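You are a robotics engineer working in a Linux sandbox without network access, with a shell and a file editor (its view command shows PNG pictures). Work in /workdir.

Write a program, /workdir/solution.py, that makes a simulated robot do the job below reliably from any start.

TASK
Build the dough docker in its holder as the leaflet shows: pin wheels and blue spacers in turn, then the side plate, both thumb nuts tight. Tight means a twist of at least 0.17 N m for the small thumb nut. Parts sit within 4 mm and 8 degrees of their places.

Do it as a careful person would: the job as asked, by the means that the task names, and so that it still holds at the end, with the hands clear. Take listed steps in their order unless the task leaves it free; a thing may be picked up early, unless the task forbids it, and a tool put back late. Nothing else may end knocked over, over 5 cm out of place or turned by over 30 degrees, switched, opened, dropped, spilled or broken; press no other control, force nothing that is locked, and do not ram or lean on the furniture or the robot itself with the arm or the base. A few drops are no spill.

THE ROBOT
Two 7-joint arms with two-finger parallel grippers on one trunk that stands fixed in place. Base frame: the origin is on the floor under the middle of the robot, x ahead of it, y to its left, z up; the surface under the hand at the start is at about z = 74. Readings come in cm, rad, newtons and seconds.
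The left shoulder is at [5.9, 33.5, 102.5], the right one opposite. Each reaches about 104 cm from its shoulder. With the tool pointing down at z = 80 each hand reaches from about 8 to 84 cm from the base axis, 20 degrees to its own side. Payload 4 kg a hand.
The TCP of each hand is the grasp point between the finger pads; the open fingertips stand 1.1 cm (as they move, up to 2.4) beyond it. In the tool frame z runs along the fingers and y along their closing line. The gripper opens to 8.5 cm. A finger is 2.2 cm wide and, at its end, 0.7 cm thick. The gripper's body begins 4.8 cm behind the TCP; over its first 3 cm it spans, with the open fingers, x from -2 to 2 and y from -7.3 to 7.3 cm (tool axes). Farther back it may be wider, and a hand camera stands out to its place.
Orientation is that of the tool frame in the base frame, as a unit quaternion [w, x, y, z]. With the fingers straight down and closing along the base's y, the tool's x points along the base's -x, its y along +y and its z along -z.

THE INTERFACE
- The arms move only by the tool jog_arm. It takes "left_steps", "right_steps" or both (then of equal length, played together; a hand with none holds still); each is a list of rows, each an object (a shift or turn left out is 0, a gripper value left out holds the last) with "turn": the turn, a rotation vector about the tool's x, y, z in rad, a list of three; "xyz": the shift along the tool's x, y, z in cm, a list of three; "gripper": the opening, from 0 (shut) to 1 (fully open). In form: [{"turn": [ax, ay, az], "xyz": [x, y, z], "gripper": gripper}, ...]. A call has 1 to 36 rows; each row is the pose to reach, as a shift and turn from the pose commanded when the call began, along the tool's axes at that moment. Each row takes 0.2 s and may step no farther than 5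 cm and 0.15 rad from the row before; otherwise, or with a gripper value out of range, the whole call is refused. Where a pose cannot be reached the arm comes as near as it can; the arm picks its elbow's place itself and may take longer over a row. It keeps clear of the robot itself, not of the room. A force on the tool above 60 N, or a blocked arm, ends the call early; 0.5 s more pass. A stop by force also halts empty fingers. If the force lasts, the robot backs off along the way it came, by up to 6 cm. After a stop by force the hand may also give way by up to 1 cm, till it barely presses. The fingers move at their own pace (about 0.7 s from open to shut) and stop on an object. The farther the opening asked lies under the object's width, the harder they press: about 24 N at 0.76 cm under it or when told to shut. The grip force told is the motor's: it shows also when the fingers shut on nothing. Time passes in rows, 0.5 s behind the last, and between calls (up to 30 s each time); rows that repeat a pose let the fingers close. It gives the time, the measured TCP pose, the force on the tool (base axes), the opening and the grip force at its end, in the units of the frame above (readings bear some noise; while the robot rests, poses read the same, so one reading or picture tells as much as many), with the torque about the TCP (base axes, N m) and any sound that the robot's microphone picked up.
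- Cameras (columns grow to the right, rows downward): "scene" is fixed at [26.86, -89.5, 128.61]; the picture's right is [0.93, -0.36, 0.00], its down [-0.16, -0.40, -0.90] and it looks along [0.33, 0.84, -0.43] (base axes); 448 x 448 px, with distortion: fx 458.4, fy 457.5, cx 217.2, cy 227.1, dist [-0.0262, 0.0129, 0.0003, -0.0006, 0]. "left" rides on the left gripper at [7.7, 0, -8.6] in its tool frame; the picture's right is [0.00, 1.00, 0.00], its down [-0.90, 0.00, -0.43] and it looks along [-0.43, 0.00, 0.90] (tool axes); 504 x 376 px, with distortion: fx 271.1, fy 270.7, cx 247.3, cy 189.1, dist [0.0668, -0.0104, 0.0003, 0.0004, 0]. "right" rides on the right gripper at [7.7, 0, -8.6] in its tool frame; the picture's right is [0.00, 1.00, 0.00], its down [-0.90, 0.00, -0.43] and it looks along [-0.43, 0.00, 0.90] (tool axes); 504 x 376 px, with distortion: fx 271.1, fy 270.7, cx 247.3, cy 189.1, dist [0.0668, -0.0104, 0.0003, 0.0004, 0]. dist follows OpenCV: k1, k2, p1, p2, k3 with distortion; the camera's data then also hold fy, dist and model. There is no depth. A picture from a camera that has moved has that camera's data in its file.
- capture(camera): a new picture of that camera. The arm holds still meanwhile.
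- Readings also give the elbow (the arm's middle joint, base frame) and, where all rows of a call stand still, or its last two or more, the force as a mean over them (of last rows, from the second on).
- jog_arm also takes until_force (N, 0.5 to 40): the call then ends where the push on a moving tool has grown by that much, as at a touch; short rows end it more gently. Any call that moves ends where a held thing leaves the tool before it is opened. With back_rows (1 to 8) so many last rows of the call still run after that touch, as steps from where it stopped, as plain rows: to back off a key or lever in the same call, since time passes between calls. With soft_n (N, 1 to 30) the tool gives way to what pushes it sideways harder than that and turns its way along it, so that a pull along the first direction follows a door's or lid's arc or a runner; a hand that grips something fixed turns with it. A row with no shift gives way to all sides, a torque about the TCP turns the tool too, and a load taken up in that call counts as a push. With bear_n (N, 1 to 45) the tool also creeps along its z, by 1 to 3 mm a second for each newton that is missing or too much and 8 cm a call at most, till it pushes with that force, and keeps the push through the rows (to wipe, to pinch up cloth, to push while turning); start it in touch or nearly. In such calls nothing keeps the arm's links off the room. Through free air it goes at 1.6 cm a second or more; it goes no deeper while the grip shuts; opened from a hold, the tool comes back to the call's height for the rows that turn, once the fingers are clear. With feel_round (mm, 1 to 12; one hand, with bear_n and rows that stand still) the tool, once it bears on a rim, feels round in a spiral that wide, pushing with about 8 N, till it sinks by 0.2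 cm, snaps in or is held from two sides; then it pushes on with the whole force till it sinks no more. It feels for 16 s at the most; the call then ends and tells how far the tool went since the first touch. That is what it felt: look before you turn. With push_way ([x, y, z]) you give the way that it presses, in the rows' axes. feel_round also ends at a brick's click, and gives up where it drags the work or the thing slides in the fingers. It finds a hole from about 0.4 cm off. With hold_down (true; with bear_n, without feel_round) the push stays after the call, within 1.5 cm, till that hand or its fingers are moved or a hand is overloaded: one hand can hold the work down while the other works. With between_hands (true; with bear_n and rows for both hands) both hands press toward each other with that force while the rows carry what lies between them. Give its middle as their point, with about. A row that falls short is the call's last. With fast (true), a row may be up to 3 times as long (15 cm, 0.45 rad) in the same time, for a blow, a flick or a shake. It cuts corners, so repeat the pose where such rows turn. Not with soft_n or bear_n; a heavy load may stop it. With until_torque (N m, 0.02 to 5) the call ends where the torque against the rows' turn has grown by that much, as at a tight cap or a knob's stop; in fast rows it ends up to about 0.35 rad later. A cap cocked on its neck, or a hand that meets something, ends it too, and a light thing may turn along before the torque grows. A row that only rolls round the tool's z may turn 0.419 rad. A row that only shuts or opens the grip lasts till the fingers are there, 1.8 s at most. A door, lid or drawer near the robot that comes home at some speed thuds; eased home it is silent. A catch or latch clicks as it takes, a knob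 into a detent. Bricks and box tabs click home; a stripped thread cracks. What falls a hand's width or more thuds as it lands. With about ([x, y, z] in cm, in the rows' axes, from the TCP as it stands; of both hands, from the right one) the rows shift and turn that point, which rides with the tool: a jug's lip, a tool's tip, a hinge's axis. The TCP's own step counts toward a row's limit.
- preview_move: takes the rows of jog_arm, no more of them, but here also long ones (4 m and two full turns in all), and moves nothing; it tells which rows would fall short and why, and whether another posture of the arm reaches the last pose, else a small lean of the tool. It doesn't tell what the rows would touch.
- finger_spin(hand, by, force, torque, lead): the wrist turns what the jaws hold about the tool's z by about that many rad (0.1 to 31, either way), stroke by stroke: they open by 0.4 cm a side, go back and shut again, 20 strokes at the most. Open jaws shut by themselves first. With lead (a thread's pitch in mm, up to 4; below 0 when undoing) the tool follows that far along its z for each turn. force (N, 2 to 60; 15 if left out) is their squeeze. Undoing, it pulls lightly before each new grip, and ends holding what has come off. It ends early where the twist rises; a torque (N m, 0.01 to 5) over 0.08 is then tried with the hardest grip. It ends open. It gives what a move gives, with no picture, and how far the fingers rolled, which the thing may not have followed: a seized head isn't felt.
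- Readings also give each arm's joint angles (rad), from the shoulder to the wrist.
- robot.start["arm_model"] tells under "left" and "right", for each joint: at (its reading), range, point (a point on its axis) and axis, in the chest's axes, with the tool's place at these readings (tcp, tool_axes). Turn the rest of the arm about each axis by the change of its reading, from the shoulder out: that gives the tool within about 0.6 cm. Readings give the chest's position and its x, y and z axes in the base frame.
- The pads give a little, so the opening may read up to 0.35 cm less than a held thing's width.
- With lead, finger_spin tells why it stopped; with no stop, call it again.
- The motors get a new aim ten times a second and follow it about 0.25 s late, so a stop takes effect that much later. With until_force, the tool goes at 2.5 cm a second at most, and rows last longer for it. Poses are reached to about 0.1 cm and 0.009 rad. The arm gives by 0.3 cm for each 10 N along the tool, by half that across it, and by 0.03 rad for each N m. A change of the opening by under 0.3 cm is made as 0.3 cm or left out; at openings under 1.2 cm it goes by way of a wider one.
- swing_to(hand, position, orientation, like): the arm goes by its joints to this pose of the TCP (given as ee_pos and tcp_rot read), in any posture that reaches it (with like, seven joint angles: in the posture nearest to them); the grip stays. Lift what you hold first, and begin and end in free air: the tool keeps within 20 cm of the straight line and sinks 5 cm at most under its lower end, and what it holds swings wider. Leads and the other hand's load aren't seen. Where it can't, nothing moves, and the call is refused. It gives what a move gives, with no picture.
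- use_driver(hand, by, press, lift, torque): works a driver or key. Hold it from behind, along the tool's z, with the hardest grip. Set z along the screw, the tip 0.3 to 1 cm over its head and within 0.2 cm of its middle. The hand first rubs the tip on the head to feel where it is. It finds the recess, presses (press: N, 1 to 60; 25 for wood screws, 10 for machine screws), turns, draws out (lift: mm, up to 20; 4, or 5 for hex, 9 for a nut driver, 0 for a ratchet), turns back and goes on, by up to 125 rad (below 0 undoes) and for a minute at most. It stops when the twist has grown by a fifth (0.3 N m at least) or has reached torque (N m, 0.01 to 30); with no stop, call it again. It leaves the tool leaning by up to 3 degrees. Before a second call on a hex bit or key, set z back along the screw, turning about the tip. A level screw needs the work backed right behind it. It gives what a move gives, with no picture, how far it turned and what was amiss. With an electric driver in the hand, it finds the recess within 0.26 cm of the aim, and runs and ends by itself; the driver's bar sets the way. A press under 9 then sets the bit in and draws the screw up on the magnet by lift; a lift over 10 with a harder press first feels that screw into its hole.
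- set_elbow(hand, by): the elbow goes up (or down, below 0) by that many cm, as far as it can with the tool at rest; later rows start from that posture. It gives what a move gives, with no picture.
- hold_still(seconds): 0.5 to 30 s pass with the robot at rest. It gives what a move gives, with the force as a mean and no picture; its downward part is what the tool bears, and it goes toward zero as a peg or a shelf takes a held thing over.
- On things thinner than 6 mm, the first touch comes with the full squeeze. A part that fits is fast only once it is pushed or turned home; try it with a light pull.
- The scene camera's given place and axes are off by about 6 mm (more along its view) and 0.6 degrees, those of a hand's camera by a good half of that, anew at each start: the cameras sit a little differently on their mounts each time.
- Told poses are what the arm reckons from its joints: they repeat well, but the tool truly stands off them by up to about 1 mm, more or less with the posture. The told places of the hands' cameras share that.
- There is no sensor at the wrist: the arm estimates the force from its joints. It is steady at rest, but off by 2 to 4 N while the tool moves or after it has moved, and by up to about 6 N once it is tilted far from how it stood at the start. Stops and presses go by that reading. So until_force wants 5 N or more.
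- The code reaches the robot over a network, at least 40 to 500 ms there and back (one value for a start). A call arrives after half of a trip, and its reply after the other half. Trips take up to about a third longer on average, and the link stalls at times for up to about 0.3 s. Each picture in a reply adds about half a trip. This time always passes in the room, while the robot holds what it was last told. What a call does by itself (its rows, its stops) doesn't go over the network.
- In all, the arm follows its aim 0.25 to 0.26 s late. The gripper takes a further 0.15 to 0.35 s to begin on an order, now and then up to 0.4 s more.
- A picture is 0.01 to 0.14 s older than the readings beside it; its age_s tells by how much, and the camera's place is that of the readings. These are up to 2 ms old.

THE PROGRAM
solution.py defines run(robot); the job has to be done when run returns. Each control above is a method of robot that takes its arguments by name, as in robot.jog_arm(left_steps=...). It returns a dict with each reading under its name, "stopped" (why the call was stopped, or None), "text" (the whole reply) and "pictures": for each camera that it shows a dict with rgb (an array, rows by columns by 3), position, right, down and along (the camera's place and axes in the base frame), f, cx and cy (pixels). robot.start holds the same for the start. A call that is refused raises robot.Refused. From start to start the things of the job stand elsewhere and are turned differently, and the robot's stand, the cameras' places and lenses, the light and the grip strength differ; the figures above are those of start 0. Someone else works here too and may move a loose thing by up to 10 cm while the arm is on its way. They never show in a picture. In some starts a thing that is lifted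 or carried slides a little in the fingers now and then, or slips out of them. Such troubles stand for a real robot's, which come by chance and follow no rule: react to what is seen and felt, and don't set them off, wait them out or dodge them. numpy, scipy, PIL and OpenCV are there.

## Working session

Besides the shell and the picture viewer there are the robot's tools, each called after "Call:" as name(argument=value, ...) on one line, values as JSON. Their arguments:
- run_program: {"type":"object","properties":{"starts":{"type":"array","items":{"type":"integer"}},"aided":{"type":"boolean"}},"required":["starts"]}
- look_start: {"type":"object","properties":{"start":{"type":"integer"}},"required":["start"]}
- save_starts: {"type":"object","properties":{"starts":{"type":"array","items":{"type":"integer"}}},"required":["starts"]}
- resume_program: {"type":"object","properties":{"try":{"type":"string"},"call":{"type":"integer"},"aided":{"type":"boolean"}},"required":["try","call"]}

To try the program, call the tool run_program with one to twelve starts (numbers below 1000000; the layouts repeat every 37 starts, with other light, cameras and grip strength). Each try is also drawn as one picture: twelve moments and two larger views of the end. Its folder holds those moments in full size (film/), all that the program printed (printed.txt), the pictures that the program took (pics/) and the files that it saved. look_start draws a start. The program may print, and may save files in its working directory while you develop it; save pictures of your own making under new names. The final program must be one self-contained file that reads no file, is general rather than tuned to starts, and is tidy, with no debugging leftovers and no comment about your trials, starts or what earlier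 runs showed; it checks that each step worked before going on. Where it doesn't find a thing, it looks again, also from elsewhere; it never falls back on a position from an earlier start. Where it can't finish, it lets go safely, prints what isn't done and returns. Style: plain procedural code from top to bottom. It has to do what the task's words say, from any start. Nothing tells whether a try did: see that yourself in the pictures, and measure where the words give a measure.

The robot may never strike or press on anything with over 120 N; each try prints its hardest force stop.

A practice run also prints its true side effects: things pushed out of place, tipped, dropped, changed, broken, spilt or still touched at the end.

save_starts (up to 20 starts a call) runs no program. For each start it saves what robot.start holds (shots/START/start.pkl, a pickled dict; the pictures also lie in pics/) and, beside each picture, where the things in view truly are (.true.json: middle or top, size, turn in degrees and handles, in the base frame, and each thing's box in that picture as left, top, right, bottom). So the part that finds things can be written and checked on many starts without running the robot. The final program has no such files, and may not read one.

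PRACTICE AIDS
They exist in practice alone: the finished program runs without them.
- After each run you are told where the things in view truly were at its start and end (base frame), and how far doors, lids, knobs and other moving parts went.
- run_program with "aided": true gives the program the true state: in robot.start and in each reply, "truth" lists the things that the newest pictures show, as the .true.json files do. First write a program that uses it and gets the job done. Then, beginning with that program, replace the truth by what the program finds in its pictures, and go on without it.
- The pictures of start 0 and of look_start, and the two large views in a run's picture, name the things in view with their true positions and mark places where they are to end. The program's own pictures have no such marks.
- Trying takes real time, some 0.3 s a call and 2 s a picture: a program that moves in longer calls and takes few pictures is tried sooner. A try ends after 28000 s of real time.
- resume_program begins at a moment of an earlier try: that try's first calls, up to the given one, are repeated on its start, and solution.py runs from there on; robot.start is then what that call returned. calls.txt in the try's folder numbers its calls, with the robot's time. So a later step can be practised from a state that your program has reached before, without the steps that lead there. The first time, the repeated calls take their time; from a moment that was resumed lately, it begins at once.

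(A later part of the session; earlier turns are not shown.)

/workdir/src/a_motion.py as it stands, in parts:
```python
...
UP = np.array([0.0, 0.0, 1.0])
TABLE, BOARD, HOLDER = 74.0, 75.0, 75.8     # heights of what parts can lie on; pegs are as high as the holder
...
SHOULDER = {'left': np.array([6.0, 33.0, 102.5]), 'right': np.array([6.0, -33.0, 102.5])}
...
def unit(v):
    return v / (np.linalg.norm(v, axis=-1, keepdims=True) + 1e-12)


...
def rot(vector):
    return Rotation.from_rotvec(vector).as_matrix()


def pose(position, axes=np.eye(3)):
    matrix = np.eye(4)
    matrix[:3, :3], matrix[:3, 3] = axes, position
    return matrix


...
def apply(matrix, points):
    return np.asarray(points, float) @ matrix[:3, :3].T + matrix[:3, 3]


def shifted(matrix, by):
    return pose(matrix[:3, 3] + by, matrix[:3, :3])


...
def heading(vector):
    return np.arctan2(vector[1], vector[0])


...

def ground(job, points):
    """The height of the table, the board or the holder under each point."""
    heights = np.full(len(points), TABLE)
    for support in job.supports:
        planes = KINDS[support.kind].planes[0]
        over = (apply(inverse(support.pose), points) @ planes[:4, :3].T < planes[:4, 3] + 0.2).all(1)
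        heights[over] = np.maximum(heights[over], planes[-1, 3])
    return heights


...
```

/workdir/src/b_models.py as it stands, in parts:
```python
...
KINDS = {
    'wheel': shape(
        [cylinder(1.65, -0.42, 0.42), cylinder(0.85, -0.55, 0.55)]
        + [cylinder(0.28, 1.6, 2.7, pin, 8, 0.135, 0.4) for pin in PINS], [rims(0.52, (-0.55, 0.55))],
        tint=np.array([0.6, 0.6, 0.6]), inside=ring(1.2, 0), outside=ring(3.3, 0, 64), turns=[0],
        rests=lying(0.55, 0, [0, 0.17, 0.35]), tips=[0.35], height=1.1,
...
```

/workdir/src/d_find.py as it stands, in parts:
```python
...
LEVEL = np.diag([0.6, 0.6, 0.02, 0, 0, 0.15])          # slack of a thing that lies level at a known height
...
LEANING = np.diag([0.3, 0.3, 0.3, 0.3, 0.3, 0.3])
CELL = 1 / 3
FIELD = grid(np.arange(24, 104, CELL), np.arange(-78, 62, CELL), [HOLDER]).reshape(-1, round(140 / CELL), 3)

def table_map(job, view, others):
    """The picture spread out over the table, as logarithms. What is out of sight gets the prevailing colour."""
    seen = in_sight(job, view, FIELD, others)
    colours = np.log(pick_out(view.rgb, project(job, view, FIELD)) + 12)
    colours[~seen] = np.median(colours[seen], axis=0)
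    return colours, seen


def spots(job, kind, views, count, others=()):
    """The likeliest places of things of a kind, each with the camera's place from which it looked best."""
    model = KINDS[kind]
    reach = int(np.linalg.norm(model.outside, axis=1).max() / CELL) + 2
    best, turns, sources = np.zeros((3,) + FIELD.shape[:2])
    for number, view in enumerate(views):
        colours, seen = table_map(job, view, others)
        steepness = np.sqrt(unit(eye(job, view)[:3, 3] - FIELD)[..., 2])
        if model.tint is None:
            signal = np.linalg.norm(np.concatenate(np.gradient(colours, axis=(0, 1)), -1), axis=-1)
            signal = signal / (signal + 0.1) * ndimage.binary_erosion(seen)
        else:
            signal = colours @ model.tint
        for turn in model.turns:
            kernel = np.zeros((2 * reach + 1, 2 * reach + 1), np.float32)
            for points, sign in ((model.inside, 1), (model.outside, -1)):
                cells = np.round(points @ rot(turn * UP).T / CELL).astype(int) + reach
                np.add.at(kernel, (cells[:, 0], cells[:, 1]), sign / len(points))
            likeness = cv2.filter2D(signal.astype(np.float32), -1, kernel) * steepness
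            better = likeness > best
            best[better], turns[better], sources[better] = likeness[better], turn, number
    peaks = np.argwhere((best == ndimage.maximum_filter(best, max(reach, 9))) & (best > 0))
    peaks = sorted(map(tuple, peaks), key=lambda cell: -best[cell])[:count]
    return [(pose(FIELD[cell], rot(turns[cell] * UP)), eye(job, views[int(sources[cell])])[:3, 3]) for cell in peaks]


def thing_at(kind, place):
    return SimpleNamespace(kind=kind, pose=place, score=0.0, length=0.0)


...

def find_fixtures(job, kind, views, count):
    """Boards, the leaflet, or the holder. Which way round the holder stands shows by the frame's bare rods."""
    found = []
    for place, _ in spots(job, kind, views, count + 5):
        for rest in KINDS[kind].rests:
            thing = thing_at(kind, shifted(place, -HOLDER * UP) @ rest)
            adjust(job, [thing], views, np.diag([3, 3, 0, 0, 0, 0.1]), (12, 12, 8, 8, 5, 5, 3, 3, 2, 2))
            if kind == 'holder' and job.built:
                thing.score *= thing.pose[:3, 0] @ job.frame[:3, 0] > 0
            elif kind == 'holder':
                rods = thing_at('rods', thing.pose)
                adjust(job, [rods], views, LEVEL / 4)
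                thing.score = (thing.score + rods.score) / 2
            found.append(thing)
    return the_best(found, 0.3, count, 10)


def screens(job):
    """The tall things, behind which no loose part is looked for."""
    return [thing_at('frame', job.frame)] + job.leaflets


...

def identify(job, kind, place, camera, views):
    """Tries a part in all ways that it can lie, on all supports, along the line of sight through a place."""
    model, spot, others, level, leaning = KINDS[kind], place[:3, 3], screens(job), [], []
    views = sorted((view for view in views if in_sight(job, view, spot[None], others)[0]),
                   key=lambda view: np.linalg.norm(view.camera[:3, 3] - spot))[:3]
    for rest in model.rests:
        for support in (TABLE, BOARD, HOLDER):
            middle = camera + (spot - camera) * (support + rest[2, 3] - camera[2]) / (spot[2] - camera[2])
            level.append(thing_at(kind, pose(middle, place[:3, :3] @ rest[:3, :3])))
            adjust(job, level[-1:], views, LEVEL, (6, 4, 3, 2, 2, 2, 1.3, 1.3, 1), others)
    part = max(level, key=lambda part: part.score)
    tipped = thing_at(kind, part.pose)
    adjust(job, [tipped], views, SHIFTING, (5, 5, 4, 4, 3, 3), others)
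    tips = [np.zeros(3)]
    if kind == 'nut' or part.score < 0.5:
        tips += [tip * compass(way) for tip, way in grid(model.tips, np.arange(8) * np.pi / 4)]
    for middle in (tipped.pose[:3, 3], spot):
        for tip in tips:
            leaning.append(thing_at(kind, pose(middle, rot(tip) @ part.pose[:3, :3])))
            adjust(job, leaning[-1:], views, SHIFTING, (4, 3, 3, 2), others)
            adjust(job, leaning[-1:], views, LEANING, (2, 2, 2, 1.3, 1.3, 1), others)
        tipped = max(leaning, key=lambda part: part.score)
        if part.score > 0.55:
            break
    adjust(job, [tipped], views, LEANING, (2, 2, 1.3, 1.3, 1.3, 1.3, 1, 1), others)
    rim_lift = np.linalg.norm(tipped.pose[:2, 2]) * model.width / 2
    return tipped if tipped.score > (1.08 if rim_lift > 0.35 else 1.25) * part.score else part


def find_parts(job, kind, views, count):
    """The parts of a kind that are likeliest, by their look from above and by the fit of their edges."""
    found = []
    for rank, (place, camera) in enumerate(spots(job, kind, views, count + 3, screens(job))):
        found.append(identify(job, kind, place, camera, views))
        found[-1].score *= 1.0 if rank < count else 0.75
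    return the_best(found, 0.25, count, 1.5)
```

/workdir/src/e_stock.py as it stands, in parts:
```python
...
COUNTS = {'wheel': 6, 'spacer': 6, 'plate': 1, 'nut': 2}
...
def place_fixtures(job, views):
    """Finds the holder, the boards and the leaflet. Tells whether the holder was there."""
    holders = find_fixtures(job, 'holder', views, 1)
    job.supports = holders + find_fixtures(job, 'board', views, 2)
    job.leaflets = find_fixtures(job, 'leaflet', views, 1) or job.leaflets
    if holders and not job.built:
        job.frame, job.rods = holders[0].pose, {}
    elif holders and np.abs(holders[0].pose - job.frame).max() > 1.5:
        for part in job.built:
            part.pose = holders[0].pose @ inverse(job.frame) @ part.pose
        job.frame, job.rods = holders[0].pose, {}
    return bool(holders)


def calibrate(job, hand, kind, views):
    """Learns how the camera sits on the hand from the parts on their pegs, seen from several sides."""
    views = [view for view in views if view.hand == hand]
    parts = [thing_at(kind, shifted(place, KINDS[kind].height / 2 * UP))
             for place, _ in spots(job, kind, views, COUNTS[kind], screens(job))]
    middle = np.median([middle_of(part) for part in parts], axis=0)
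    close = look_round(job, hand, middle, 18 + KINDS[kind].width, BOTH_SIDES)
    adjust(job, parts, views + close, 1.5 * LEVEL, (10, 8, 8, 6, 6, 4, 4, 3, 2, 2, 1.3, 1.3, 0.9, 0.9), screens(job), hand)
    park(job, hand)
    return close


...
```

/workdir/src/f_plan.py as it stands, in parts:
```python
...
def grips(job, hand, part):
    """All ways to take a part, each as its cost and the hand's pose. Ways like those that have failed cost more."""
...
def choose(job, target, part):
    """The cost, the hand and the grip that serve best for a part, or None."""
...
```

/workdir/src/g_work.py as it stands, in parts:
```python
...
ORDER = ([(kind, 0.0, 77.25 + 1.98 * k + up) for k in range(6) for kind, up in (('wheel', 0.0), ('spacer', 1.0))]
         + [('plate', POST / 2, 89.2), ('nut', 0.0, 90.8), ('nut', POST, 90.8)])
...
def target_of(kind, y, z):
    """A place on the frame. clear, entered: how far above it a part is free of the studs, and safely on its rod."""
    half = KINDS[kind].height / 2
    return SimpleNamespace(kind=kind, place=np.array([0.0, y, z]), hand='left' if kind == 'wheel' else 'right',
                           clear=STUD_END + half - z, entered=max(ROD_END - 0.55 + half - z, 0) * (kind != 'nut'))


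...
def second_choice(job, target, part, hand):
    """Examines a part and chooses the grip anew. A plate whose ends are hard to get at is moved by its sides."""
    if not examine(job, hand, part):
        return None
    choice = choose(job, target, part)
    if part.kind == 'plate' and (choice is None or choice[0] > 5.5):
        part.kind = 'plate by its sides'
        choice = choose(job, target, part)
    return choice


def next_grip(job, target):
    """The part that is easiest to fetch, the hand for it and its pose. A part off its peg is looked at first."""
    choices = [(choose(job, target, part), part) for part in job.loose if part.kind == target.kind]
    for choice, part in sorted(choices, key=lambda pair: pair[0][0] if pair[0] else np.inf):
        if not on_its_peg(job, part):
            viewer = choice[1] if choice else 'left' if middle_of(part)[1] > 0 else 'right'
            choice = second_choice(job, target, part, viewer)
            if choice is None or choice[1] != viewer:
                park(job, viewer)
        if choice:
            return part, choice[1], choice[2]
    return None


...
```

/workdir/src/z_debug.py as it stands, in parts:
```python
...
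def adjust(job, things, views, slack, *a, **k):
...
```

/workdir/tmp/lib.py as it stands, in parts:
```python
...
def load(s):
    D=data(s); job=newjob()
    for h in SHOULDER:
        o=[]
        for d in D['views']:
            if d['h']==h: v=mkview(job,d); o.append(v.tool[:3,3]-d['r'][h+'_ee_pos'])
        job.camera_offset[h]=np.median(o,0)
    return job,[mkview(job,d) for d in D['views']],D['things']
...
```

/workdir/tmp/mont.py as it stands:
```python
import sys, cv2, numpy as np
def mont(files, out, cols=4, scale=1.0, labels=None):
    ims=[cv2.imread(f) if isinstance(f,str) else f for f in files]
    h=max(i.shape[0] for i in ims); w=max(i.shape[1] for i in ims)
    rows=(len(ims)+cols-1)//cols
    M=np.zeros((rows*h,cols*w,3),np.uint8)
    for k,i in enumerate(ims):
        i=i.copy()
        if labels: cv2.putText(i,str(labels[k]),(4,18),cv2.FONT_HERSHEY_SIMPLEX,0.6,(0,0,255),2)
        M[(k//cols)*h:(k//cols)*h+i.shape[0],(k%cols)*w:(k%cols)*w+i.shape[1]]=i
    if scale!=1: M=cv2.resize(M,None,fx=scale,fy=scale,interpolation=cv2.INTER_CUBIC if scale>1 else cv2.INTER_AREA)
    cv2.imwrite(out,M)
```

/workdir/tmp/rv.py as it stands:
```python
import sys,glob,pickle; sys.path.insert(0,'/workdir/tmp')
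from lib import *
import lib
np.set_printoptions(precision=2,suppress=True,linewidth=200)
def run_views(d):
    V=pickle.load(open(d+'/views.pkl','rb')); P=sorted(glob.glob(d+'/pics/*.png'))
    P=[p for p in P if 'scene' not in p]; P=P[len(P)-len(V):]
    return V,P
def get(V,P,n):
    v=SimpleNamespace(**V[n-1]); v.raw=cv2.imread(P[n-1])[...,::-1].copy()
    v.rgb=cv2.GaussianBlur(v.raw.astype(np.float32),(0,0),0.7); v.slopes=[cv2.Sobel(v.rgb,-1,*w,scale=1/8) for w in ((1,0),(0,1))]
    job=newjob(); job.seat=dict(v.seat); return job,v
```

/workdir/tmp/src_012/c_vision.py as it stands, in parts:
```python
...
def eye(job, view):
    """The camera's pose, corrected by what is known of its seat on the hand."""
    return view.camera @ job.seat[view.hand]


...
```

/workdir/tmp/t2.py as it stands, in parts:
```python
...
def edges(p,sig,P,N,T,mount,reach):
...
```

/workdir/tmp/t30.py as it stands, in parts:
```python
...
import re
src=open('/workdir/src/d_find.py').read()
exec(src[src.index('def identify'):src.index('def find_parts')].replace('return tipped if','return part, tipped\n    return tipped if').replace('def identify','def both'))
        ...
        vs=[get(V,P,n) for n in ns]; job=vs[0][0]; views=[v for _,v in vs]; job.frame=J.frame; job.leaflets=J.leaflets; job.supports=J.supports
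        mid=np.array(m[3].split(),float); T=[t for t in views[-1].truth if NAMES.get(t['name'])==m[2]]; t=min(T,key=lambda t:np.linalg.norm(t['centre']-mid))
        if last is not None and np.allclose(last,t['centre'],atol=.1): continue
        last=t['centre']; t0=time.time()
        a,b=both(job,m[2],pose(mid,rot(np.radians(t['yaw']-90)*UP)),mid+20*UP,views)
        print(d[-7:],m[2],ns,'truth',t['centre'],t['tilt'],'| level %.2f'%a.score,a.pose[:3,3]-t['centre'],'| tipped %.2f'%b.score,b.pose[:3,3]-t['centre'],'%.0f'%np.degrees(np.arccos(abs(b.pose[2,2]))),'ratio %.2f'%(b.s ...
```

```bash
cd /workdir/tmp && cat > t34.py <<'E'
from rv import *
d=sys.argv[1]; V,P=run_views(d); J=pickle.load(open(d+'/job.pkl','rb'))
for n in map(int,sys.argv[2:]):
    vs=[get(V,P,k) for k in range(n,n+9)]; job=vs[0][0]; views=[v for _,v in vs]; print('survey',n)
    for place,_ in spots(job,'holder',views,6):
        for rest in KINDS['holder'].rests:
            t=thing_at('holder',shifted(place,-HOLDER*UP)@rest); p0=t.pose
            adjust(job,[t],views,np.diag([3,3,0,0,0,.1]),(12,12,8,8,5,5,3,3,2,2))
            r=thing_at('rods',t.pose); adjust(job,[r],views,LEVEL/4)
            print(place[:2,3],'%.2f'%heading(p0[:3,0]),'->',t.pose[:2,3],'%.2f'%heading(t.pose[:3,0]),'s%.2f L%d rods %.2f L%d'%(t.score,t.length,r.score,r.length),r.pose[:2,3])
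E
python3 t34.py runs/017_start11 1 36 60
```

```text
survey 1
[24.   31.67] 0.00 -> [24.26 27.83] -0.02 s0.53 L389 rods 0.01 L26 [24.26 27.83]
[24.   31.67] 3.14 -> [24.47 39.93] 3.12 s0.53 L389 rods 0.03 L31 [24.47 39.94]
[ 55.33 -15.  ] 0.00 -> [ 54.73 -19.69] 0.01 s0.67 L3140 rods 0.40 L1390 [ 54.77 -19.36]
[ 55.33 -15.  ] 3.14 -> [54.61 -7.59] -3.13 s0.67 L3140 rods 0.13 L1157 [54.82 -7.65]
[24.33 -6.  ] 0.09 -> [ 24.61 -11.75] 0.01 s0.65 L291 rods 0.07 L30 [ 24.61 -11.74]
[24.33 -6.  ] -3.05 -> [24.45  0.34] -3.13 s0.65 L291 rods 0.16 L17 [24.47  0.38]
[ 25.   -14.33] 0.09 -> [ 24.63 -19.28] 0.00 s0.52 L380 rods 0.02 L30 [ 24.63 -19.27]
[ 25.   -14.33] -3.05 -> [24.57 -7.18] -3.14 s0.52 L380 rods 0.01 L30 [24.57 -7.18]
[52.33  5.33] 0.17 -> [53.73 -0.77] 0.16 s0.24 L3008 rods 0.09 L1300 [53.74 -0.75]
[52.33  5.33] -2.97 -> [51.73 11.39] -2.98 s0.23 L3036 rods 0.08 L1648 [51.72 11.38]
[ 66.33 -73.  ] 1.57 -> [ 73.36 -73.91] 1.57 s0.20 L1187 rods 0.03 L707 [ 73.38 -73.9 ]
[ 66.33 -73.  ] -1.57 -> [ 61.26 -73.93] -1.57 s0.20 L1187 rods 0.04 L948 [ 61.33 -73.92]
survey 36
[24. 26.] 0.00 -> [24.49 19.99] -0.00 s0.48 L407 rods 0.22 L86 [24.5  19.95]
[24. 26.] 3.14 -> [24.53 32.08] 3.14 s0.48 L407 rods 0.03 L84 [24.53 32.05]
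[ 49. -20.] 1.57 -> [ 54.74 -18.67] 1.57 s0.54 L2140 rods 0.25 L1098 [ 54.56 -19.03]
[ 49. -20.] -1.57 -> [ 42.64 -18.66] -1.57 s0.54 L2140 rods 0.01 L590 [ 42.63 -18.65]
[ 24.   -24.33] 0.00 -> [ 24.35 -30.74] 0.00 s0.42 L263 rods 0.00 L0 [ 24.35 -30.74]
[ 24.   -24.33] 3.14 -> [ 24.3  -18.56] -3.14 s0.43 L253 rods 0.00 L0 [ 24.3  -18.56]
[ 83.   -73.33] 1.57 -> [ 88.62 -73.96] 1.57 s0.15 L1343 rods 0.04 L390 [ 88.54 -74.09]
[ 83.   -73.33] -1.57 -> [ 76.52 -73.91] -1.57 s0.15 L1343 rods 0.03 L474 [ 76.51 -73.99]
[ 66.67 -73.33] 1.57 -> [ 73.34 -73.89] 1.55 s0.18 L1235 rods 0.03 L660 [ 73.34 -73.93]
[ 66.67 -73.33] -1.57 -> [ 61.24 -73.59] -1.60 s0.18 L1235 rods 0.04 L862 [ 61.26 -73.52]
[24.   -8.33] 0.00 -> [ 24.2  -13.99] 0.02 s0.65 L143 rods 0.00 L0 [ 24.2  -13.99]
[24.   -8.33] 3.14 -> [23.97 -1.9 ] -3.12 s0.66 L143 rods 0.00 L0 [23.97 -1.9 ]
survey 60
[24.   27.33] 0.00 -> [24.22 20.64] 0.01 s0.44 L689 rods 0.09 L191 [24.22 20.63]
[24.   27.33] 3.14 -> [24.07 32.73] -3.13 s0.44 L689 rods 0.05 L209 [24.08 32.83]
[24.   16.67] 0.00 -> [24.34  9.92] 0.01 s0.47 L717 rods 0.10 L17 [24.37  9.87]
[24.   16.67] 3.14 -> [24.21 22.02] -3.13 s0.47 L717 rods 0.16 L126 [24.17 22.05]
[ 62. -20.] 1.57 -> [ 67.62 -18.75] 1.56 s0.34 L3544 rods 0.03 L1913 [ 67.66 -18.8 ]
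[ 62. -20.] -1.57 -> [ 55.53 -18.65] -1.58 s0.34 L3554 rods 0.13 L1812 [ 55.51 -18.86]
[24.   -6.33] 0.00 -> [ 24.18 -11.95] -0.01 s0.63 L671 rods 0.21 L55 [ 24.14 -12.14]
[24.   -6.33] 3.14 -> [24.25  0.15] 3.14 s0.63 L671 rods 0.00 L0 [24.25  0.15]
[ 24.   -20.67] 0.00 -> [ 24.31 -24.06] 0.01 s0.56 L499 rods 0.02 L103 [ 24.31 -24.01]
[ 24.   -20.67] 3.14 -> [ 24.22 -11.97] -3.13 s0.56 L499 rods 0.18 L112 [ 24.18 -12.12]
[24.33  5.67] 3.05 -> [24.32 10.44] 3.13 s0.40 L698 rods 0.00 L0 [24.32 10.44]
[24.33  5.67] -0.09 -> [24.27  0.45] -0.00 s0.42 L759 rods 0.00 L0 [24.27  0.45]
```

```bash
cd /workdir/tmp && cat > t35.py <<'E'
from rv import *
d=sys.argv[1]; V,P=run_views(d); n=int(sys.argv[2])
vs=[get(V,P,k) for k in range(n,n+9)]; job=vs[0][0]; views=[v for _,v in vs]; ims=[]; C=[];S=[]
for v in views:
    c,s=table_map(job,v,[]); C.append(c); S.append(s); im=np.clip(np.exp(c)-12,0,255).astype(np.uint8); im[~s]=(im[~s]*.5).astype(np.uint8); ims.append(im[::-1,::-1,::-1])
C=np.array(C); C[~np.array(S)]=np.nan
med=np.nan_to_num(np.nanmedian(C,0)); ims.append(np.clip(np.exp(med)-12,0,255).astype(np.uint8)[::-1,::-1,::-1])
ims+= [ims[0]*0]*2
cv2.imwrite('maps.png',np.vstack([np.hstack(ims[i:i+3]) for i in range(0,12,3)]))
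E
python3 t35.py runs/017_start11 60 2>/dev/null
```

```text
(no output)
```

View /workdir/tmp/maps.png

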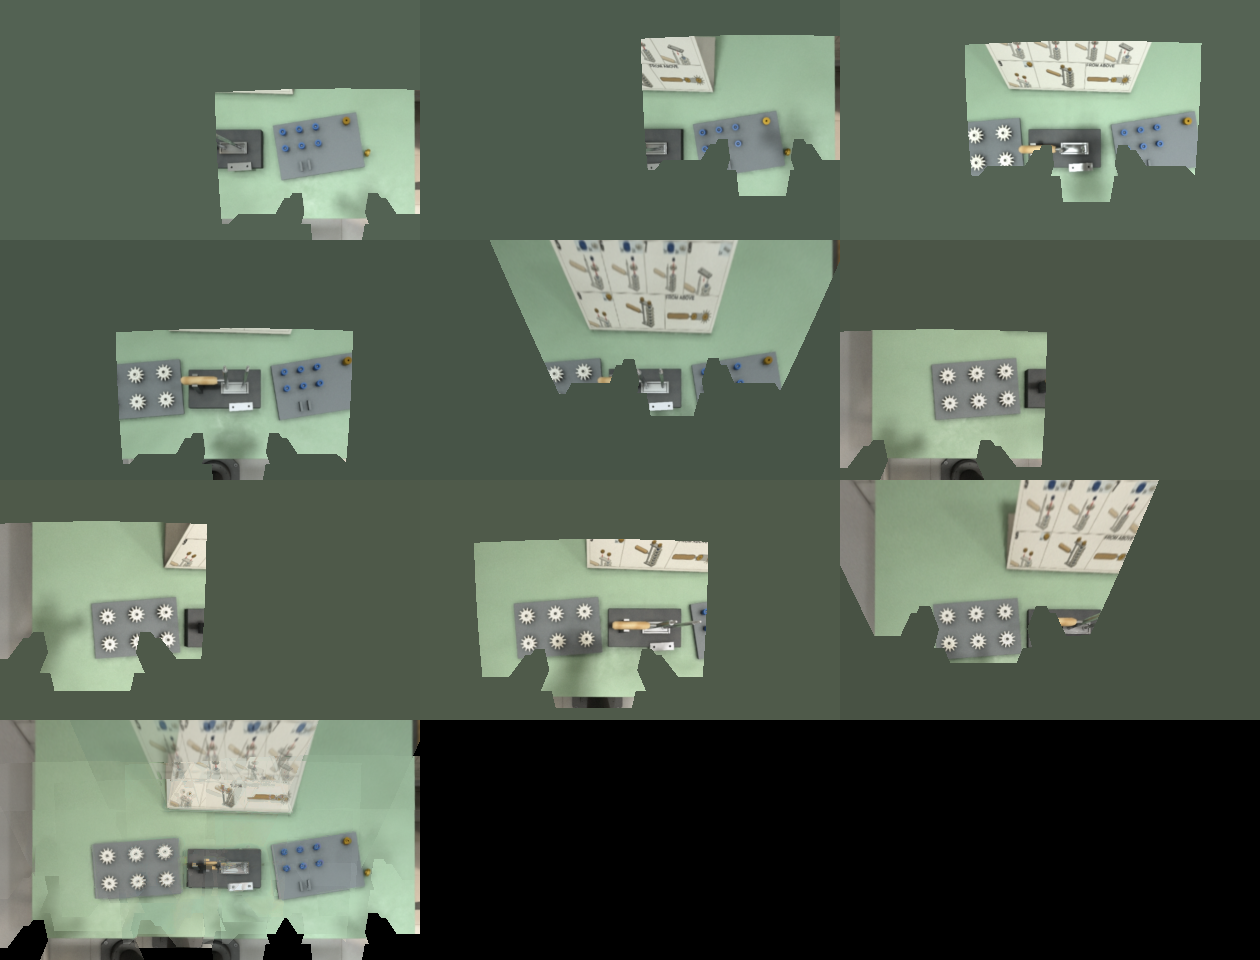

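```bash
cd /workdir/tmp && cat t16.py ds.py; ls -d ../runs/0* | sed 's/_start.*//' | uniq -c | tr '\n' ' '
```

```text
from lib import *
np.set_printoptions(precision=2,suppress=True,linewidth=220)
import os
for s in [int(a) for a in sys.argv[1:]]:
    job,V,T=load(s); P=truth_parts(T); F=truth_frame(T); t0=time.time()
    job.seat=pickle.load(open(f'seat{s}.pkl','rb'))
    W=[V[i] for i in (0,1,2,3,4,6,15,16,17,18,20)]
    place_fixtures(job,W+[V[13],V[22]])
    out=[]
    for kind in COUNTS:
        fs=find_parts(job,kind,W,COUNTS[kind]); job.loose+=fs
        tp=[p for p in P if p.kind==kind]
        for f in fs:
            d=[np.linalg.norm(p.pose[:3,3]-f.pose[:3,3]) for p in tp]; j=int(np.argmin(d))
            if kind in('nut','plate') or d[j]>.2 or not is_level(f.pose): out.append(kind+' %.2f(e%.2f t%d/%d)'%(f.score,d[j],np.degrees(np.arccos(np.clip(f.pose[2,2],-1,1))),tp[j].tilt))
            if kind=='nut':
                g=identify(job,'nut',pose(middle_of(f)),middle_of(f)+20*UP,[V[8+2*j],V[9+2*j]]); f.pose=g.pose
                out.append('->%.2f(e%.2f t%d)'%(g.score,np.linalg.norm(tp[j].pose[:3,3]-g.pose[:3,3]),np.degrees(np.arccos(np.clip(g.pose[2,2],-1,1)))))
    print(s,len(job.loose),' '.join(out),round(time.time()-t0))
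    pickle.dump(job,open(f'job{s}.pkl','wb'))
import pickle,glob,sys,numpy as np,cv2
sys.path.insert(0,'/workdir/tmp')
from mont import mont
np.set_printoptions(precision=2,suppress=True,linewidth=200)
STARTS=[4,5,6,7,10,11,16,17,18,20,22,36]
def data(s): return pickle.load(open(glob.glob(f'/workdir/runs/011_start{s}/data.pkl')[0],'rb'))
def bgr(v): return v['p']['rgb'][...,::-1].copy()
      1 ../runs/003       1 ../runs/004       1 ../runs/005       1 ../runs/006       1 ../runs/007       1 ../runs/008       1 ../runs/009       1 ../runs/010      12 ../runs/011       6 ../runs/012       3 ../runs/013       6 ../runs/014       1 ../runs/015       1 ../runs/016       6 ../runs/017 
```

```bash
cd /workdir && python3 - <<'E'
p='src/d_find.py'; s=open(p).read()
a=s.index("def spots("); b=s.index("def thing_at(")
s=s[:a]+'''def likeness(kind, colours, seen):
    """How like the middle of a thing each cell of a map looks, and at which turn it looks most so."""
    model, answers = KINDS[kind], []
    reach = int(np.linalg.norm(model.outside, axis=1).max() / CELL) + 2
    if model.tint is None:
        signal = np.linalg.norm(np.concatenate(np.gradient(colours, axis=(0, 1)), -1), axis=-1)
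        signal = signal / (signal + 0.1) * ndimage.binary_erosion(seen)
    else:
        signal = colours @ model.tint
    signal = (signal - np.median(signal)).astype(np.float32)
    for turn in model.turns:
        kernel = np.zeros((2 * reach + 1, 2 * reach + 1), np.float32)
        for points, sign in ((model.inside, 1), (model.outside, -1)):
            cells = np.round(points @ rot(turn * UP).T / CELL).astype(int) + reach
            np.add.at(kernel, (cells[:, 0], cells[:, 1]), sign / len(points))
        answers.append(cv2.filter2D(signal, -1, kernel, borderType=cv2.BORDER_CONSTANT))
    return np.max(answers, axis=0), np.take(model.turns, np.argmax(answers, axis=0))


def peaks(values, count, apart):
    """The cells that stand out most within a distance."""
    cells = np.argwhere((values == ndimage.maximum_filter(values, int(2 * apart / CELL))) & (values > 0))
    return sorted(map(tuple, cells), key=lambda cell: -values[cell])[:count]


def spots(job, kind, views, count):
    """The likeliest places of parts of a kind, each with the camera's place from which it looked best."""
    values, turns = zip(*(likeness(kind, *table_map(job, view, screens(job))) for view in views))
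    cameras = [eye(job, view)[:3, 3] for view in views]
    values = np.array(values) * np.sqrt([unit(camera - FIELD)[..., 2] for camera in cameras])
    cells = peaks(values.max(0), count, max(KINDS[kind].width / 2.6, 1.5))
    return [(pose(FIELD[cell], rot(turns[k][cell] * UP)), cameras[k]) for cell in cells for k in [values.argmax(0)[cell]]]


def mosaic(job, views):
    """One map of the table from all views."""
    colours, seen = map(np.array, zip(*(table_map(job, view, ()) for view in views)))
    merged = np.ma.median(np.ma.array(colours, mask=np.repeat(~seen[..., None], 3, axis=-1)), axis=0)
    return np.where(seen.any(0)[..., None], merged.data, np.median(colours[seen], axis=0)), seen.any(0)


'''+s[b:]
s=s.replace('''def find_fixtures(job, kind, views, count):''','''def find_fixtures(job, kind, views, table, count):''')
s=s.replace('''    found = []
    for place, _ in spots(job, kind, views, count + 5):
        for rest in KINDS[kind].rests:
            thing = thing_at(kind, shifted(place, -HOLDER * UP) @ rest)
            adjust(job, [thing], views, np.diag([3, 3, 0, 0, 0, 0.1]), (12, 12, 8, 8, 5, 5, 3, 3, 2, 2))
''','''    found, (values, turns) = [], likeness(kind, *table)
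    for cell in peaks(values, count + 3, 4):
        for rest in KINDS[kind].rests:
            thing = thing_at(kind, pose(FIELD[cell] - HOLDER * UP, rot(turns[cell] * UP)) @ rest)
            adjust(job, [thing], views, np.diag([3, 3, 0, 0, 0, 0.1]), (12, 12, 8, 8, 5, 5, 3, 3, 2, 2))
            thing.score *= min(thing.length / 1500, 1)
''')
s=s.replace("spots(job, kind, views, count + 3, screens(job))","spots(job, kind, views, count + 3)")
a=s.index("def identify("); b=s.index("def find_parts(")
s=s[:a]+'''def sunk(job, part):
    """How far a part would reach into what it lies on."""
    points = apply(part.pose, KINDS[part.kind].edges[:, :3])
    return (ground(job, points, -0.5) - points[:, 2]).max()


def fit_leaning(job, part, views, blurs):
    """Fits a part that may lean any way, but not reach into the ground."""
    adjust(job, [part], views, LEANING, blurs, screens(job))
    depth = sunk(job, part)
    if depth > 0.05:
        part.pose = shifted(part.pose, depth * UP)
        adjust(job, [part], views, np.diag([0.3, 0.3, 0.01, 0.03, 0.03, 0.03]), blurs[-6:], screens(job))


'''+s[a:]
s=s.replace("            adjust(job, leaning[-1:], views, LEANING, (2, 2, 2, 1.3, 1.3, 1), others)\n","            fit_leaning(job, leaning[-1], views, (2, 2, 2, 1.3, 1.3, 1))\n")
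s=s.replace("    adjust(job, [tipped], views, LEANING, (2, 2, 1.3, 1.3, 1.3, 1.3, 1, 1), others)\n","    fit_leaning(job, tipped, views, (2, 2, 2, 2, 1.3, 1.3, 1, 1))\n")
open(p,'w').write(s)
p='src/a_motion.py'; s=open(p).read()
s=s.replace('''def ground(job, points):
    """The height of the table, the board or the holder under each point."""''','''def ground(job, points, margin=0.2):
    """The height of the table, the board or the holder under each point. margin: how much wider these count."""''').replace("planes[:4, 3] + 0.2)","planes[:4, 3] + margin)")
open(p,'w').write(s)
p='src/e_stock.py'; s=open(p).read()
s=s.replace('''    holders = find_fixtures(job, 'holder', views, 1)
    job.supports = holders + find_fixtures(job, 'board', views, 2)
    job.leaflets = find_fixtures(job, 'leaflet', views, 1) or job.leaflets
''','''    table = mosaic(job, views)
    holders = find_fixtures(job, 'holder', views, table, 1)
    job.supports = holders + find_fixtures(job, 'board', views, table, 2)
    job.leaflets = find_fixtures(job, 'leaflet', views, table, 1) or job.leaflets
''')
s=s.replace("spots(job, kind, views, COUNTS[kind], screens(job))]","spots(job, kind, views, COUNTS[kind])]")
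open(p,'w').write(s)
p='src/g_work.py'; s=open(p).read()
old=s[s.index("    choice = choose(job, target, part)\n    if part.kind == 'plate' and"):s.index("def next_grip")]
s=s.replace(old,'''    choice = choose(job, target, part)
    if part.kind == 'plate':
        part.kind = 'plate by its sides'
        other = choose(job, target, part)
        if other and (choice is None or choice[0] > other[0] + 1.5):
            return other
        part.kind = 'plate'
    return choice


''')
open(p,'w').write(s)
E
cd tmp; cat > t36.py <<'E'
# fixtures in every survey of the given runs against the truth
from rv import *
for d in sys.argv[1:]:
    V,P=run_views(d); L=open(d+'/log.txt').read().split('\n'); T=[t for v in V if v['truth'] for t in v['truth']]
    tr=[t for t in T if t['name']=='docker frame'][0]['centre']; tr=np.array([tr[0],tr[1]-8.3]); B=np.array([t['centre'][:2] for t in T if t['name']=='parts board'])
    out=[]; k=0
    for i,l in enumerate(L):
        if '> take_stock' not in l: continue
        k+=1
        if k>(5 if '017_start11' in d else 2): break
        j=next(k for k in range(i,len(L)) if '< find_fixtures' in L[k]); ns=[int(x.split()[-1]) for x in L[i:j] if ' look ' in x]
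        vs=[get(V,P,n) for n in ns]; job=vs[0][0]; views=[v for _,v in vs]; t0=time.time(); place_fixtures(job,views)
        out.append('H %.2f e%.1f y%.2f'%(job.supports[0].score,np.linalg.norm(job.frame[:2,3]-tr),heading(job.frame[:3,0]))+''.join(' B %.2f e%.1f'%(b.score,np.linalg.norm(B-b.pose[:2,3],axis=1).min()) for b in job.supports[1:])+''.join(' L %.2f %s %.2f'%(b.score,b.pose[:2,3].round(0),heading(b.pose[:3,0])) for b in job.leaflets))
    print(d[5:],' | '.join(out),'%.0fs'%(time.time()-t0),flush=True)
E
(python3 t36.py runs/017_start* runs/012_start{0,5,10} > o1.txt 2>&1 & python3 t36.py runs/014_start* runs/012_start17 > o2.txt 2>&1; wait; cat o1.txt o2.txt)
```

```text
017_start11 H 0.56 e0.3 y0.01 B 0.74 e0.5 B 0.67 e0.4 L 0.52 [ 75. -15.] -0.03 | H 0.58 e0.2 y-0.00 B 0.80 e0.1 B 0.72 e0.1 L 0.68 [ 75. -15.] -0.04 | H 0.61 e0.1 y-0.00 B 0.78 e0.1 B 0.71 e0.1 L 0.68 [ 75. -15.] -0.04 | H 0.63 e0.1 y0.00 B 0.80 e0.1 B 0.73 e0.0 L 0.67 [ 75. -15.] -0.04 | H 0.57 e0.2 y-0.00 B 0.79 e0.1 B 0.69 e0.0 L 0.65 [ 75. -15.] -0.04 3s
017_start16 H 0.60 e0.3 y-0.00 B 0.77 e0.2 B 0.72 e0.4 L 0.45 [99. -7.] -0.28 | H 0.69 e0.1 y0.00 B 0.85 e0.1 B 0.82 e0.1 L 0.39 [100.  -7.] -0.28 3s
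017_start18 H 0.56 e0.3 y-0.01 B 0.81 e0.4 B 0.72 e0.0 L 0.60 [83. -3.] -0.20 | H 0.70 e0.0 y0.00 B 0.83 e0.0 B 0.81 e0.0 L 0.72 [83. -3.] -0.20 3s
017_start27 H 0.61 e0.3 y0.00 B 0.77 e0.3 B 0.77 e0.5 L 0.75 [93. -3.] 0.20 | H 0.62 e0.1 y0.00 B 0.82 e0.1 B 0.82 e0.1 L 0.66 [93. -3.] 0.19 3s
017_start4 H 0.63 e0.4 y-0.00 B 0.73 e0.2 B 0.70 e0.2 L 0.79 [91. -8.] 0.18 | H 0.66 e0.0 y0.00 B 0.83 e0.1 B 0.78 e0.1 L 0.84 [90. -8.] 0.19 3s
017_start8 H 0.47 e0.6 y-0.01 B 0.68 e0.5 B 0.50 e0.4 L 0.59 [ 83. -27.] 0.07 | H 0.58 e0.2 y-0.00 B 0.74 e0.3 B 0.73 e0.2 L 0.75 [ 83. -27.] 0.07 3s
012_start0 H 0.57 e0.6 y0.00 B 0.75 e0.8 B 0.72 e0.3 L 0.59 [79. -8.] 0.06 3s
012_start5 H 0.49 e0.2 y0.02 B 0.69 e0.3 B 0.57 e0.4 L 0.54 [84. -2.] -0.34 | H 0.61 e0.0 y0.00 B 0.78 e0.0 B 0.74 e0.1 L 0.63 [84. -2.] -0.35 3s
012_start10 H 0.59 e0.2 y0.00 B 0.74 e0.3 B 0.73 e0.3 L 0.65 [94. -9.] -0.23 | H 0.58 e0.1 y0.00 B 0.84 e0.1 B 0.80 e0.1 L 0.50 [94. -9.] -0.23 3s
014_start1 H 0.57 e0.4 y-0.01 B 0.83 e0.3 B 0.65 e0.4 L 0.56 [ 93. -19.] -0.34 | H 0.65 e0.0 y0.00 B 0.89 e0.1 B 0.83 e0.0 L 0.55 [ 93. -18.] -0.34 3s
014_start11 H 0.56 e0.4 y0.01 B 0.75 e0.5 B 0.67 e0.4 L 0.51 [ 75. -15.] -0.02 | H 0.64 e0.1 y-0.00 B 0.81 e0.1 B 0.75 e0.0 L 0.69 [ 75. -15.] -0.04 3s
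014_start16 H 0.60 e0.3 y-0.00 B 0.77 e0.2 B 0.71 e0.4 L 0.44 [99. -7.] -0.28 | H 0.69 e0.1 y0.00 B 0.85 e0.1 B 0.81 e0.1 L 0.39 [100.  -7.] -0.27 3s
014_start22 H 0.61 e0.1 y0.00 B 0.80 e0.2 B 0.68 e0.3 L 0.69 [90. -5.] 0.03 | H 0.66 e0.0 y-0.00 B 0.85 e0.1 B 0.81 e0.1 L 0.75 [90. -6.] 0.04 3s
014_start4 H 0.63 e0.3 y-0.00 B 0.73 e0.2 B 0.70 e0.2 L 0.79 [91. -8.] 0.18 | H 0.63 e0.0 y0.00 B 0.84 e0.1 B 0.78 e0.1 L 0.84 [90. -8.] 0.19 3s
014_start6 H 0.62 e0.2 y0.00 B 0.66 e0.2 B 0.64 e0.1 L 0.69 [81. -5.] -0.16 | H 0.65 e0.1 y0.00 B 0.70 e0.2 B 0.69 e0.1 L 0.74 [81. -5.] -0.15 3s
012_start17 H 0.54 e0.4 y-0.00 B 0.73 e0.5 B 0.60 e0.4 L 0.61 [84. -6.] -0.00 | H 0.54 e0.1 y0.00 B 0.83 e0.1 B 0.79 e0.1 L 0.75 [84. -6.] -0.00 3s
```

```bash
cd /workdir && sed -i 's/FIELD = grid(np.arange(24, 104, CELL)/FIELD = grid(np.arange(24, 110, CELL)/' src/d_find.py && cd tmp && sed -i "s/print(d\[-7:\],m\[2\],ns,'truth',t\['centre'\],t\['tilt'\],'| level %.2f'%a.score,a.pose\[:3,3\]-t\['centre'\],/print(d[-7:],m[2],ns[0],t['centre'],t['tilt'],'| level %.2f %d'%(a.score,180*(a.pose[2,2]<0)),(a.pose[:3,3]-t['centre']).round(1),/; s/b.pose\[:3,3\]-t\['centre'\],'%.0f'%np.degrees(np.arccos(abs(b.pose\[2,2\])))/(b.pose[:3,3]-t['centre']).round(1),'%.0f'%np.degrees(np.arccos(b.pose[2,2]))/; s/if last is not None and/if np.linalg.norm(t['centre']-mid)>3 or last is not None and/; s/t=min(T,/t=min(T+[{'centre':[0,0,0]}],/" t30.py && (python3 t30.py plate,nut,wheel,spacer runs/014_start{6,11,16,22} runs/017_start{4,16} > o1.txt 2>&1 & python3 t30.py plate,nut,wheel,spacer runs/017_start{8,18,27,11} runs/012_start{11,17,4}  > o2.txt 2>&1; wait; cat o1.txt o2.txt | sed 's/  */ /g' | awk '{ if ($0 ~ /\] 0 \| level 0.[5-9][0-9] 0 / && $0 ~ /ratio (0.9|1.0|0.8)/) n++; else print } END {print n, "plain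 ones ok"}')
```

```text
_start6 plate 83 [54.0, -15.8, 75.2] 13 | level 0.51 0 [0.1 0. 0.1] | tipped 0.71 [0. 0. 0.] 13 ratio 1.38 0.2s
_start6 plate 168 [54.2, -15.1, 75.1] 11 | level 0.58 0 [0.1 0. 0.2] | tipped 0.74 [ 0.1 -0. 0. ] 10 ratio 1.27 0.2s
start11 wheel 28 [51.3, 5.7, 76.6] 34 | level 0.21 0 [ 0. -0.1 -0.2] | tipped 0.57 [-0. -0. 0.] 33 ratio 2.73 2.3s
start11 spacer 53 [49.4, -47.9, 75.9] 90 | level 0.19 0 [-0. 0.1 -0.4] | tipped 0.57 [-0.1 0.1 0.1] 91 ratio 3.06 1.7s
start11 plate 74 [48.4, -29.2, 75.0] 10 | level 0.64 0 [-0. -0.1 -0.7] | tipped 0.73 [-0.1 -0. 0.1] 12 ratio 1.13 0.3s
start16 spacer 50 [73.2, -23.4, 74.4] 180 | level 0.58 0 [-0.2 0.1 0. ] | tipped 0.58 [-0.2 0.1 0.2] 9 ratio 1.01 0.2s
start16 spacer 63 [79.4, -22.7, 74.4] 180 | level 0.49 0 [-0.1 -0. 0.1] | tipped 0.56 [-0.1 0. 0.2] 9 ratio 1.14 1.7s
start16 plate 179 [59.7, -21.1, 74.3] 0 | level 0.55 0 [-0.1 0.1 -0. ] | tipped 0.42 [-0.1 0.1 0.4] 8 ratio 0.77 0.3s
start22 spacer 47 [69.4, -38.8, 75.4] 180 | level 0.73 0 [-0. -0. 0.1] | tipped 0.75 [-0. -0. 0.1] 4 ratio 1.02 0.2s
start22 nut 88 [56.2, -57.2, 75.1] 61 | level 0.38 0 [-0.3 0. -0.3] | tipped 0.61 [-0.1 -0. 0. ] 62 ratio 1.59 3.8s
start22 nut 110 [48.5, -36.1, 74.7] 180 | level 0.60 180 [-0. -0.1 0.1] | tipped 0.61 [-0.1 -0.1 0.1] 178 ratio 1.02 2.4s
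_start4 plate 28 [63.6, -22.4, 75.8] 7 | level 0.59 0 [-0. 0. 0.3] | tipped 0.78 [-0.1 -0. -0.1] 7 ratio 1.31 0.2s
_start4 nut 137 [94.9, -46.3, 74.7] 180 | level 0.51 180 [ 0. -0. 0.1] | tipped 0.55 [-0. -0. 0.2] 173 ratio 1.08 5.0s
start16 plate 28 [65.3, -31.2, 75.8] 7 | level 0.61 0 [-0.1 0.1 -0.5] | tipped 0.64 [-0.1 0.1 -0.2] 7 ratio 1.05 0.3s
start16 plate 62 [59.8, -23.9, 74.3] 180 | level 0.58 0 [-0.2 0.1 0. ] | tipped 0.56 [-0.2 0.1 0.2] 3 ratio 0.97 0.2s
start16 nut 103 [58.5, -48.6, 75.2] 90 | level 0.19 180 [-0.1 0.1 -0.5] | tipped 0.48 [-0.1 0.2 -0. ] 87 ratio 2.52 4.2s
_start8 nut 67 [53.1, -25.7, 74.7] 180 | level 0.55 180 [-0.3 0.1 0. ] | tipped 0.54 [-0.3 0.1 0.1] 178 ratio 0.97 2.6s
_start8 nut 130 [49.7, -11.0, 75.2] 90 | level 0.17 180 [-0.1 -0.1 -0.5] | tipped 0.48 [-0.2 0. -0. ] 89 ratio 2.89 4.3s
_start8 nut 144 [50.3, -11.2, 75.2] 90 | level 0.21 180 [-0.3 -0. -0.5] | tipped 0.47 [-0.3 -0. -0. ] 89 ratio 2.27 4.1s
_start8 nut 158 [56.8, -9.3, 75.0] 50 | level 0.29 0 [-0.2 0.3 -0.3] | tipped 0.46 [0. 0.1 0.1] 52 ratio 1.60 4.6s
_start8 nut 192 [58.8, -6.8, 76.8] 50 | level 0.34 0 [-0.5 0.1 -0.3] | tipped 0.47 [-0.2 -0. 0. ] 52 ratio 1.36 4.7s
start18 plate 45 [55.2, -22.1, 75.3] 15 | level 0.46 0 [ 0. -0.1 -0. ] | tipped 0.72 [-0. -0. -0.] 14 ratio 1.57 0.9s
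start18 nut 69 [70.8, -57.0, 75.1] 58 | level 0.39 0 [ 0.2 0.1 -0.3] | tipped 0.65 [-0. -0. -0.] 58 ratio 1.67 4.2s
start18 nut 97 [63.0, -22.3, 76.5] 180 | level 0.58 180 [-0.1 0. 0. ] | tipped 0.59 [-0. 0.1 0.3] 165 ratio 1.01 1.6s
start18 nut 111 [49.3, -11.3, 75.2] 90 | level 0.28 0 [-0.2 0.3 -0.5] | tipped 0.54 [-0.1 0. 0. ] 89 ratio 1.92 4.7s
start18 nut 119 [55.6, -36.8, 76.2] 90 | level 0.22 180 [-0.1 0.1 0.3] | tipped 0.52 [0. 0.1 0. ] 92 ratio 2.36 3.7s
start27 plate 28 [55.9, -25.7, 75.9] 8 | level 0.65 0 [-0.1 -0. 0.2] | tipped 0.78 [-0.1 -0. 0.1] 9 ratio 1.21 0.2s
start27 plate 45 [54.7, -24.0, 75.7] 6 | level 0.59 0 [-0. 0.2 0.4] | tipped 0.76 [-0. 0.1 0. ] 7 ratio 1.28 0.2s
start27 nut 96 [95.1, -25.6, 74.7] 180 | level 0.47 180 [-0. 0. 0.] | tipped 0.46 [0. 0. 0.2] 174 ratio 0.97 4.3s
start27 nut 110 [95.3, -26.1, 74.7] 180 | level 0.50 180 [-0. 0. 0.] | tipped 0.49 [0. 0. 0.2] 173 ratio 0.99 4.1s
start11 nut 85 [53.2, -60.9, 75.2] 90 | level 0.27 0 [-0.2 -0.2 -0.4] | tipped 0.55 [-0.1 0.1 -0. ] 87 ratio 2.06 3.4s
start11 nut 102 [58.6, -29.8, 75.7] 180 | level 0.59 180 [-0.1 0. 0. ] | tipped 0.59 [-0.1 0. 0. ] 177 ratio 0.99 2.2s
start17 nut 93 [72.1, -19.8, 75.2] 90 | level 0.21 180 [-0.1 -0. -0.4] | tipped 0.44 [-0.1 0. 0. ] 89 ratio 2.15 4.7s
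_start4 nut 99 [86.8, -32.0, 74.7] 180 | level 0.64 180 [-0. 0.1 0.1] | tipped 0.65 [-0. 0.1 0.1] 178 ratio 1.02 2.4s
_start4 nut 116 [59.2, -9.0, 74.7] 180 | level 0.62 180 [-0. -0. 0.1] | tipped 0.64 [-0. -0. 0.1] 178 ratio 1.02 2.3s
36 plain ones ok
```

```bash
cd /workdir/tmp && cat > t37.py <<'E'
# where round the frame a fallen part can be gripped
from rv import *
job=pickle.load(open(f'job{sys.argv[1]}.pkl','rb')); job.failed=[]; job.pegs=np.zeros((0,4)); job.loose=[]
print('axle',job.frame[:2,3])
for kind,n in (('wheel',4),('spacer',5),('nut',13),('plate',12)):
    job.built=[thing_at(k,job.frame@pose([0,y,z])) for k,y,z in ORDER[:n]]; tg=target_of(*ORDER[n]); rows=[]
    for x in (8,6,4.5,-4.5,-6,-8,-10,-12):
        row=''
        for y in (-10,-7.5,-5,-2,1,4,7,10,13,16):
            p=apply(job.frame,[x,y,0]); p[2]=ground(job,p[None])[0]+KINDS[kind].height/2; part=thing_at(kind,pose(p))
            if sunk(job,part)>.1: row+=' '; continue
            ok=any(grips(job,h,part) for h in SHOULDER)
            if kind=='plate' and not ok: part.kind='plate by its sides'; ok=any(grips(job,h,part) for h in SHOULDER)
            row+='.' if ok else 'X'
        rows.append('%4.1f|%s|'%(x,row))
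    print(kind,' '.join(rows),flush=True)
E
(python3 t37.py 11 > o1.txt 2>&1 & python3 t37.py 4 > o2.txt 2>&1; wait; cat o1.txt o2.txt)
```

```text
axle [ 54.39 -19.05]
wheel  8.0|..        |  6.0|. ........|  4.5|  ........| -4.5|  ........| -6.0|  ........| -8.0|..        | -10.0|..........| -12.0|..........|
spacer  8.0|..........|  6.0|..........|  4.5| .........| -4.5|..........| -6.0|..........| -8.0|..........| -10.0|..........| -12.0|..........|
nut  8.0|..........|  6.0|..........|  4.5| ...X.X...| -4.5|..........| -6.0|..........| -8.0|..........| -10.0|..........| -12.0|..........|
plate  8.0|. XXXX....|  6.0|. ........|  4.5|  .XXX....| -4.5|  .XXX....| -6.0|  ........| -8.0| ..XXX...X| -10.0| .........| -12.0|..........|
axle [74.49 -9.01]
wheel  8.0|..        |  6.0|  .XXXXXXX|  4.5|  .XXXXXXX| -4.5|. ........| -6.0|. ........| -8.0|.         | -10.0|. ........| -12.0|. ........|
spacer  8.0|...XXXXXXX|  6.0|.X..XXXXXX|  4.5|XX.XXXXXXX| -4.5|.X........| -6.0|.X........| -8.0|.X........| -10.0|.X........| -12.0|.X........|
nut  8.0|.XXXXXXXXX|  6.0|...XXXXXXX|  4.5| X.XXXXXXX| -4.5|..........| -6.0|..........| -8.0|..........| -10.0|..........| -12.0|..........|
plate  8.0|..XXXXXXXX|  6.0|X XXXXXXXX|  4.5|  XXXXXXXX| -4.5|. .XXX....| -6.0|. ........| -8.0|. XXXXX...| -10.0|.  .......| -12.0|.  .......|
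```

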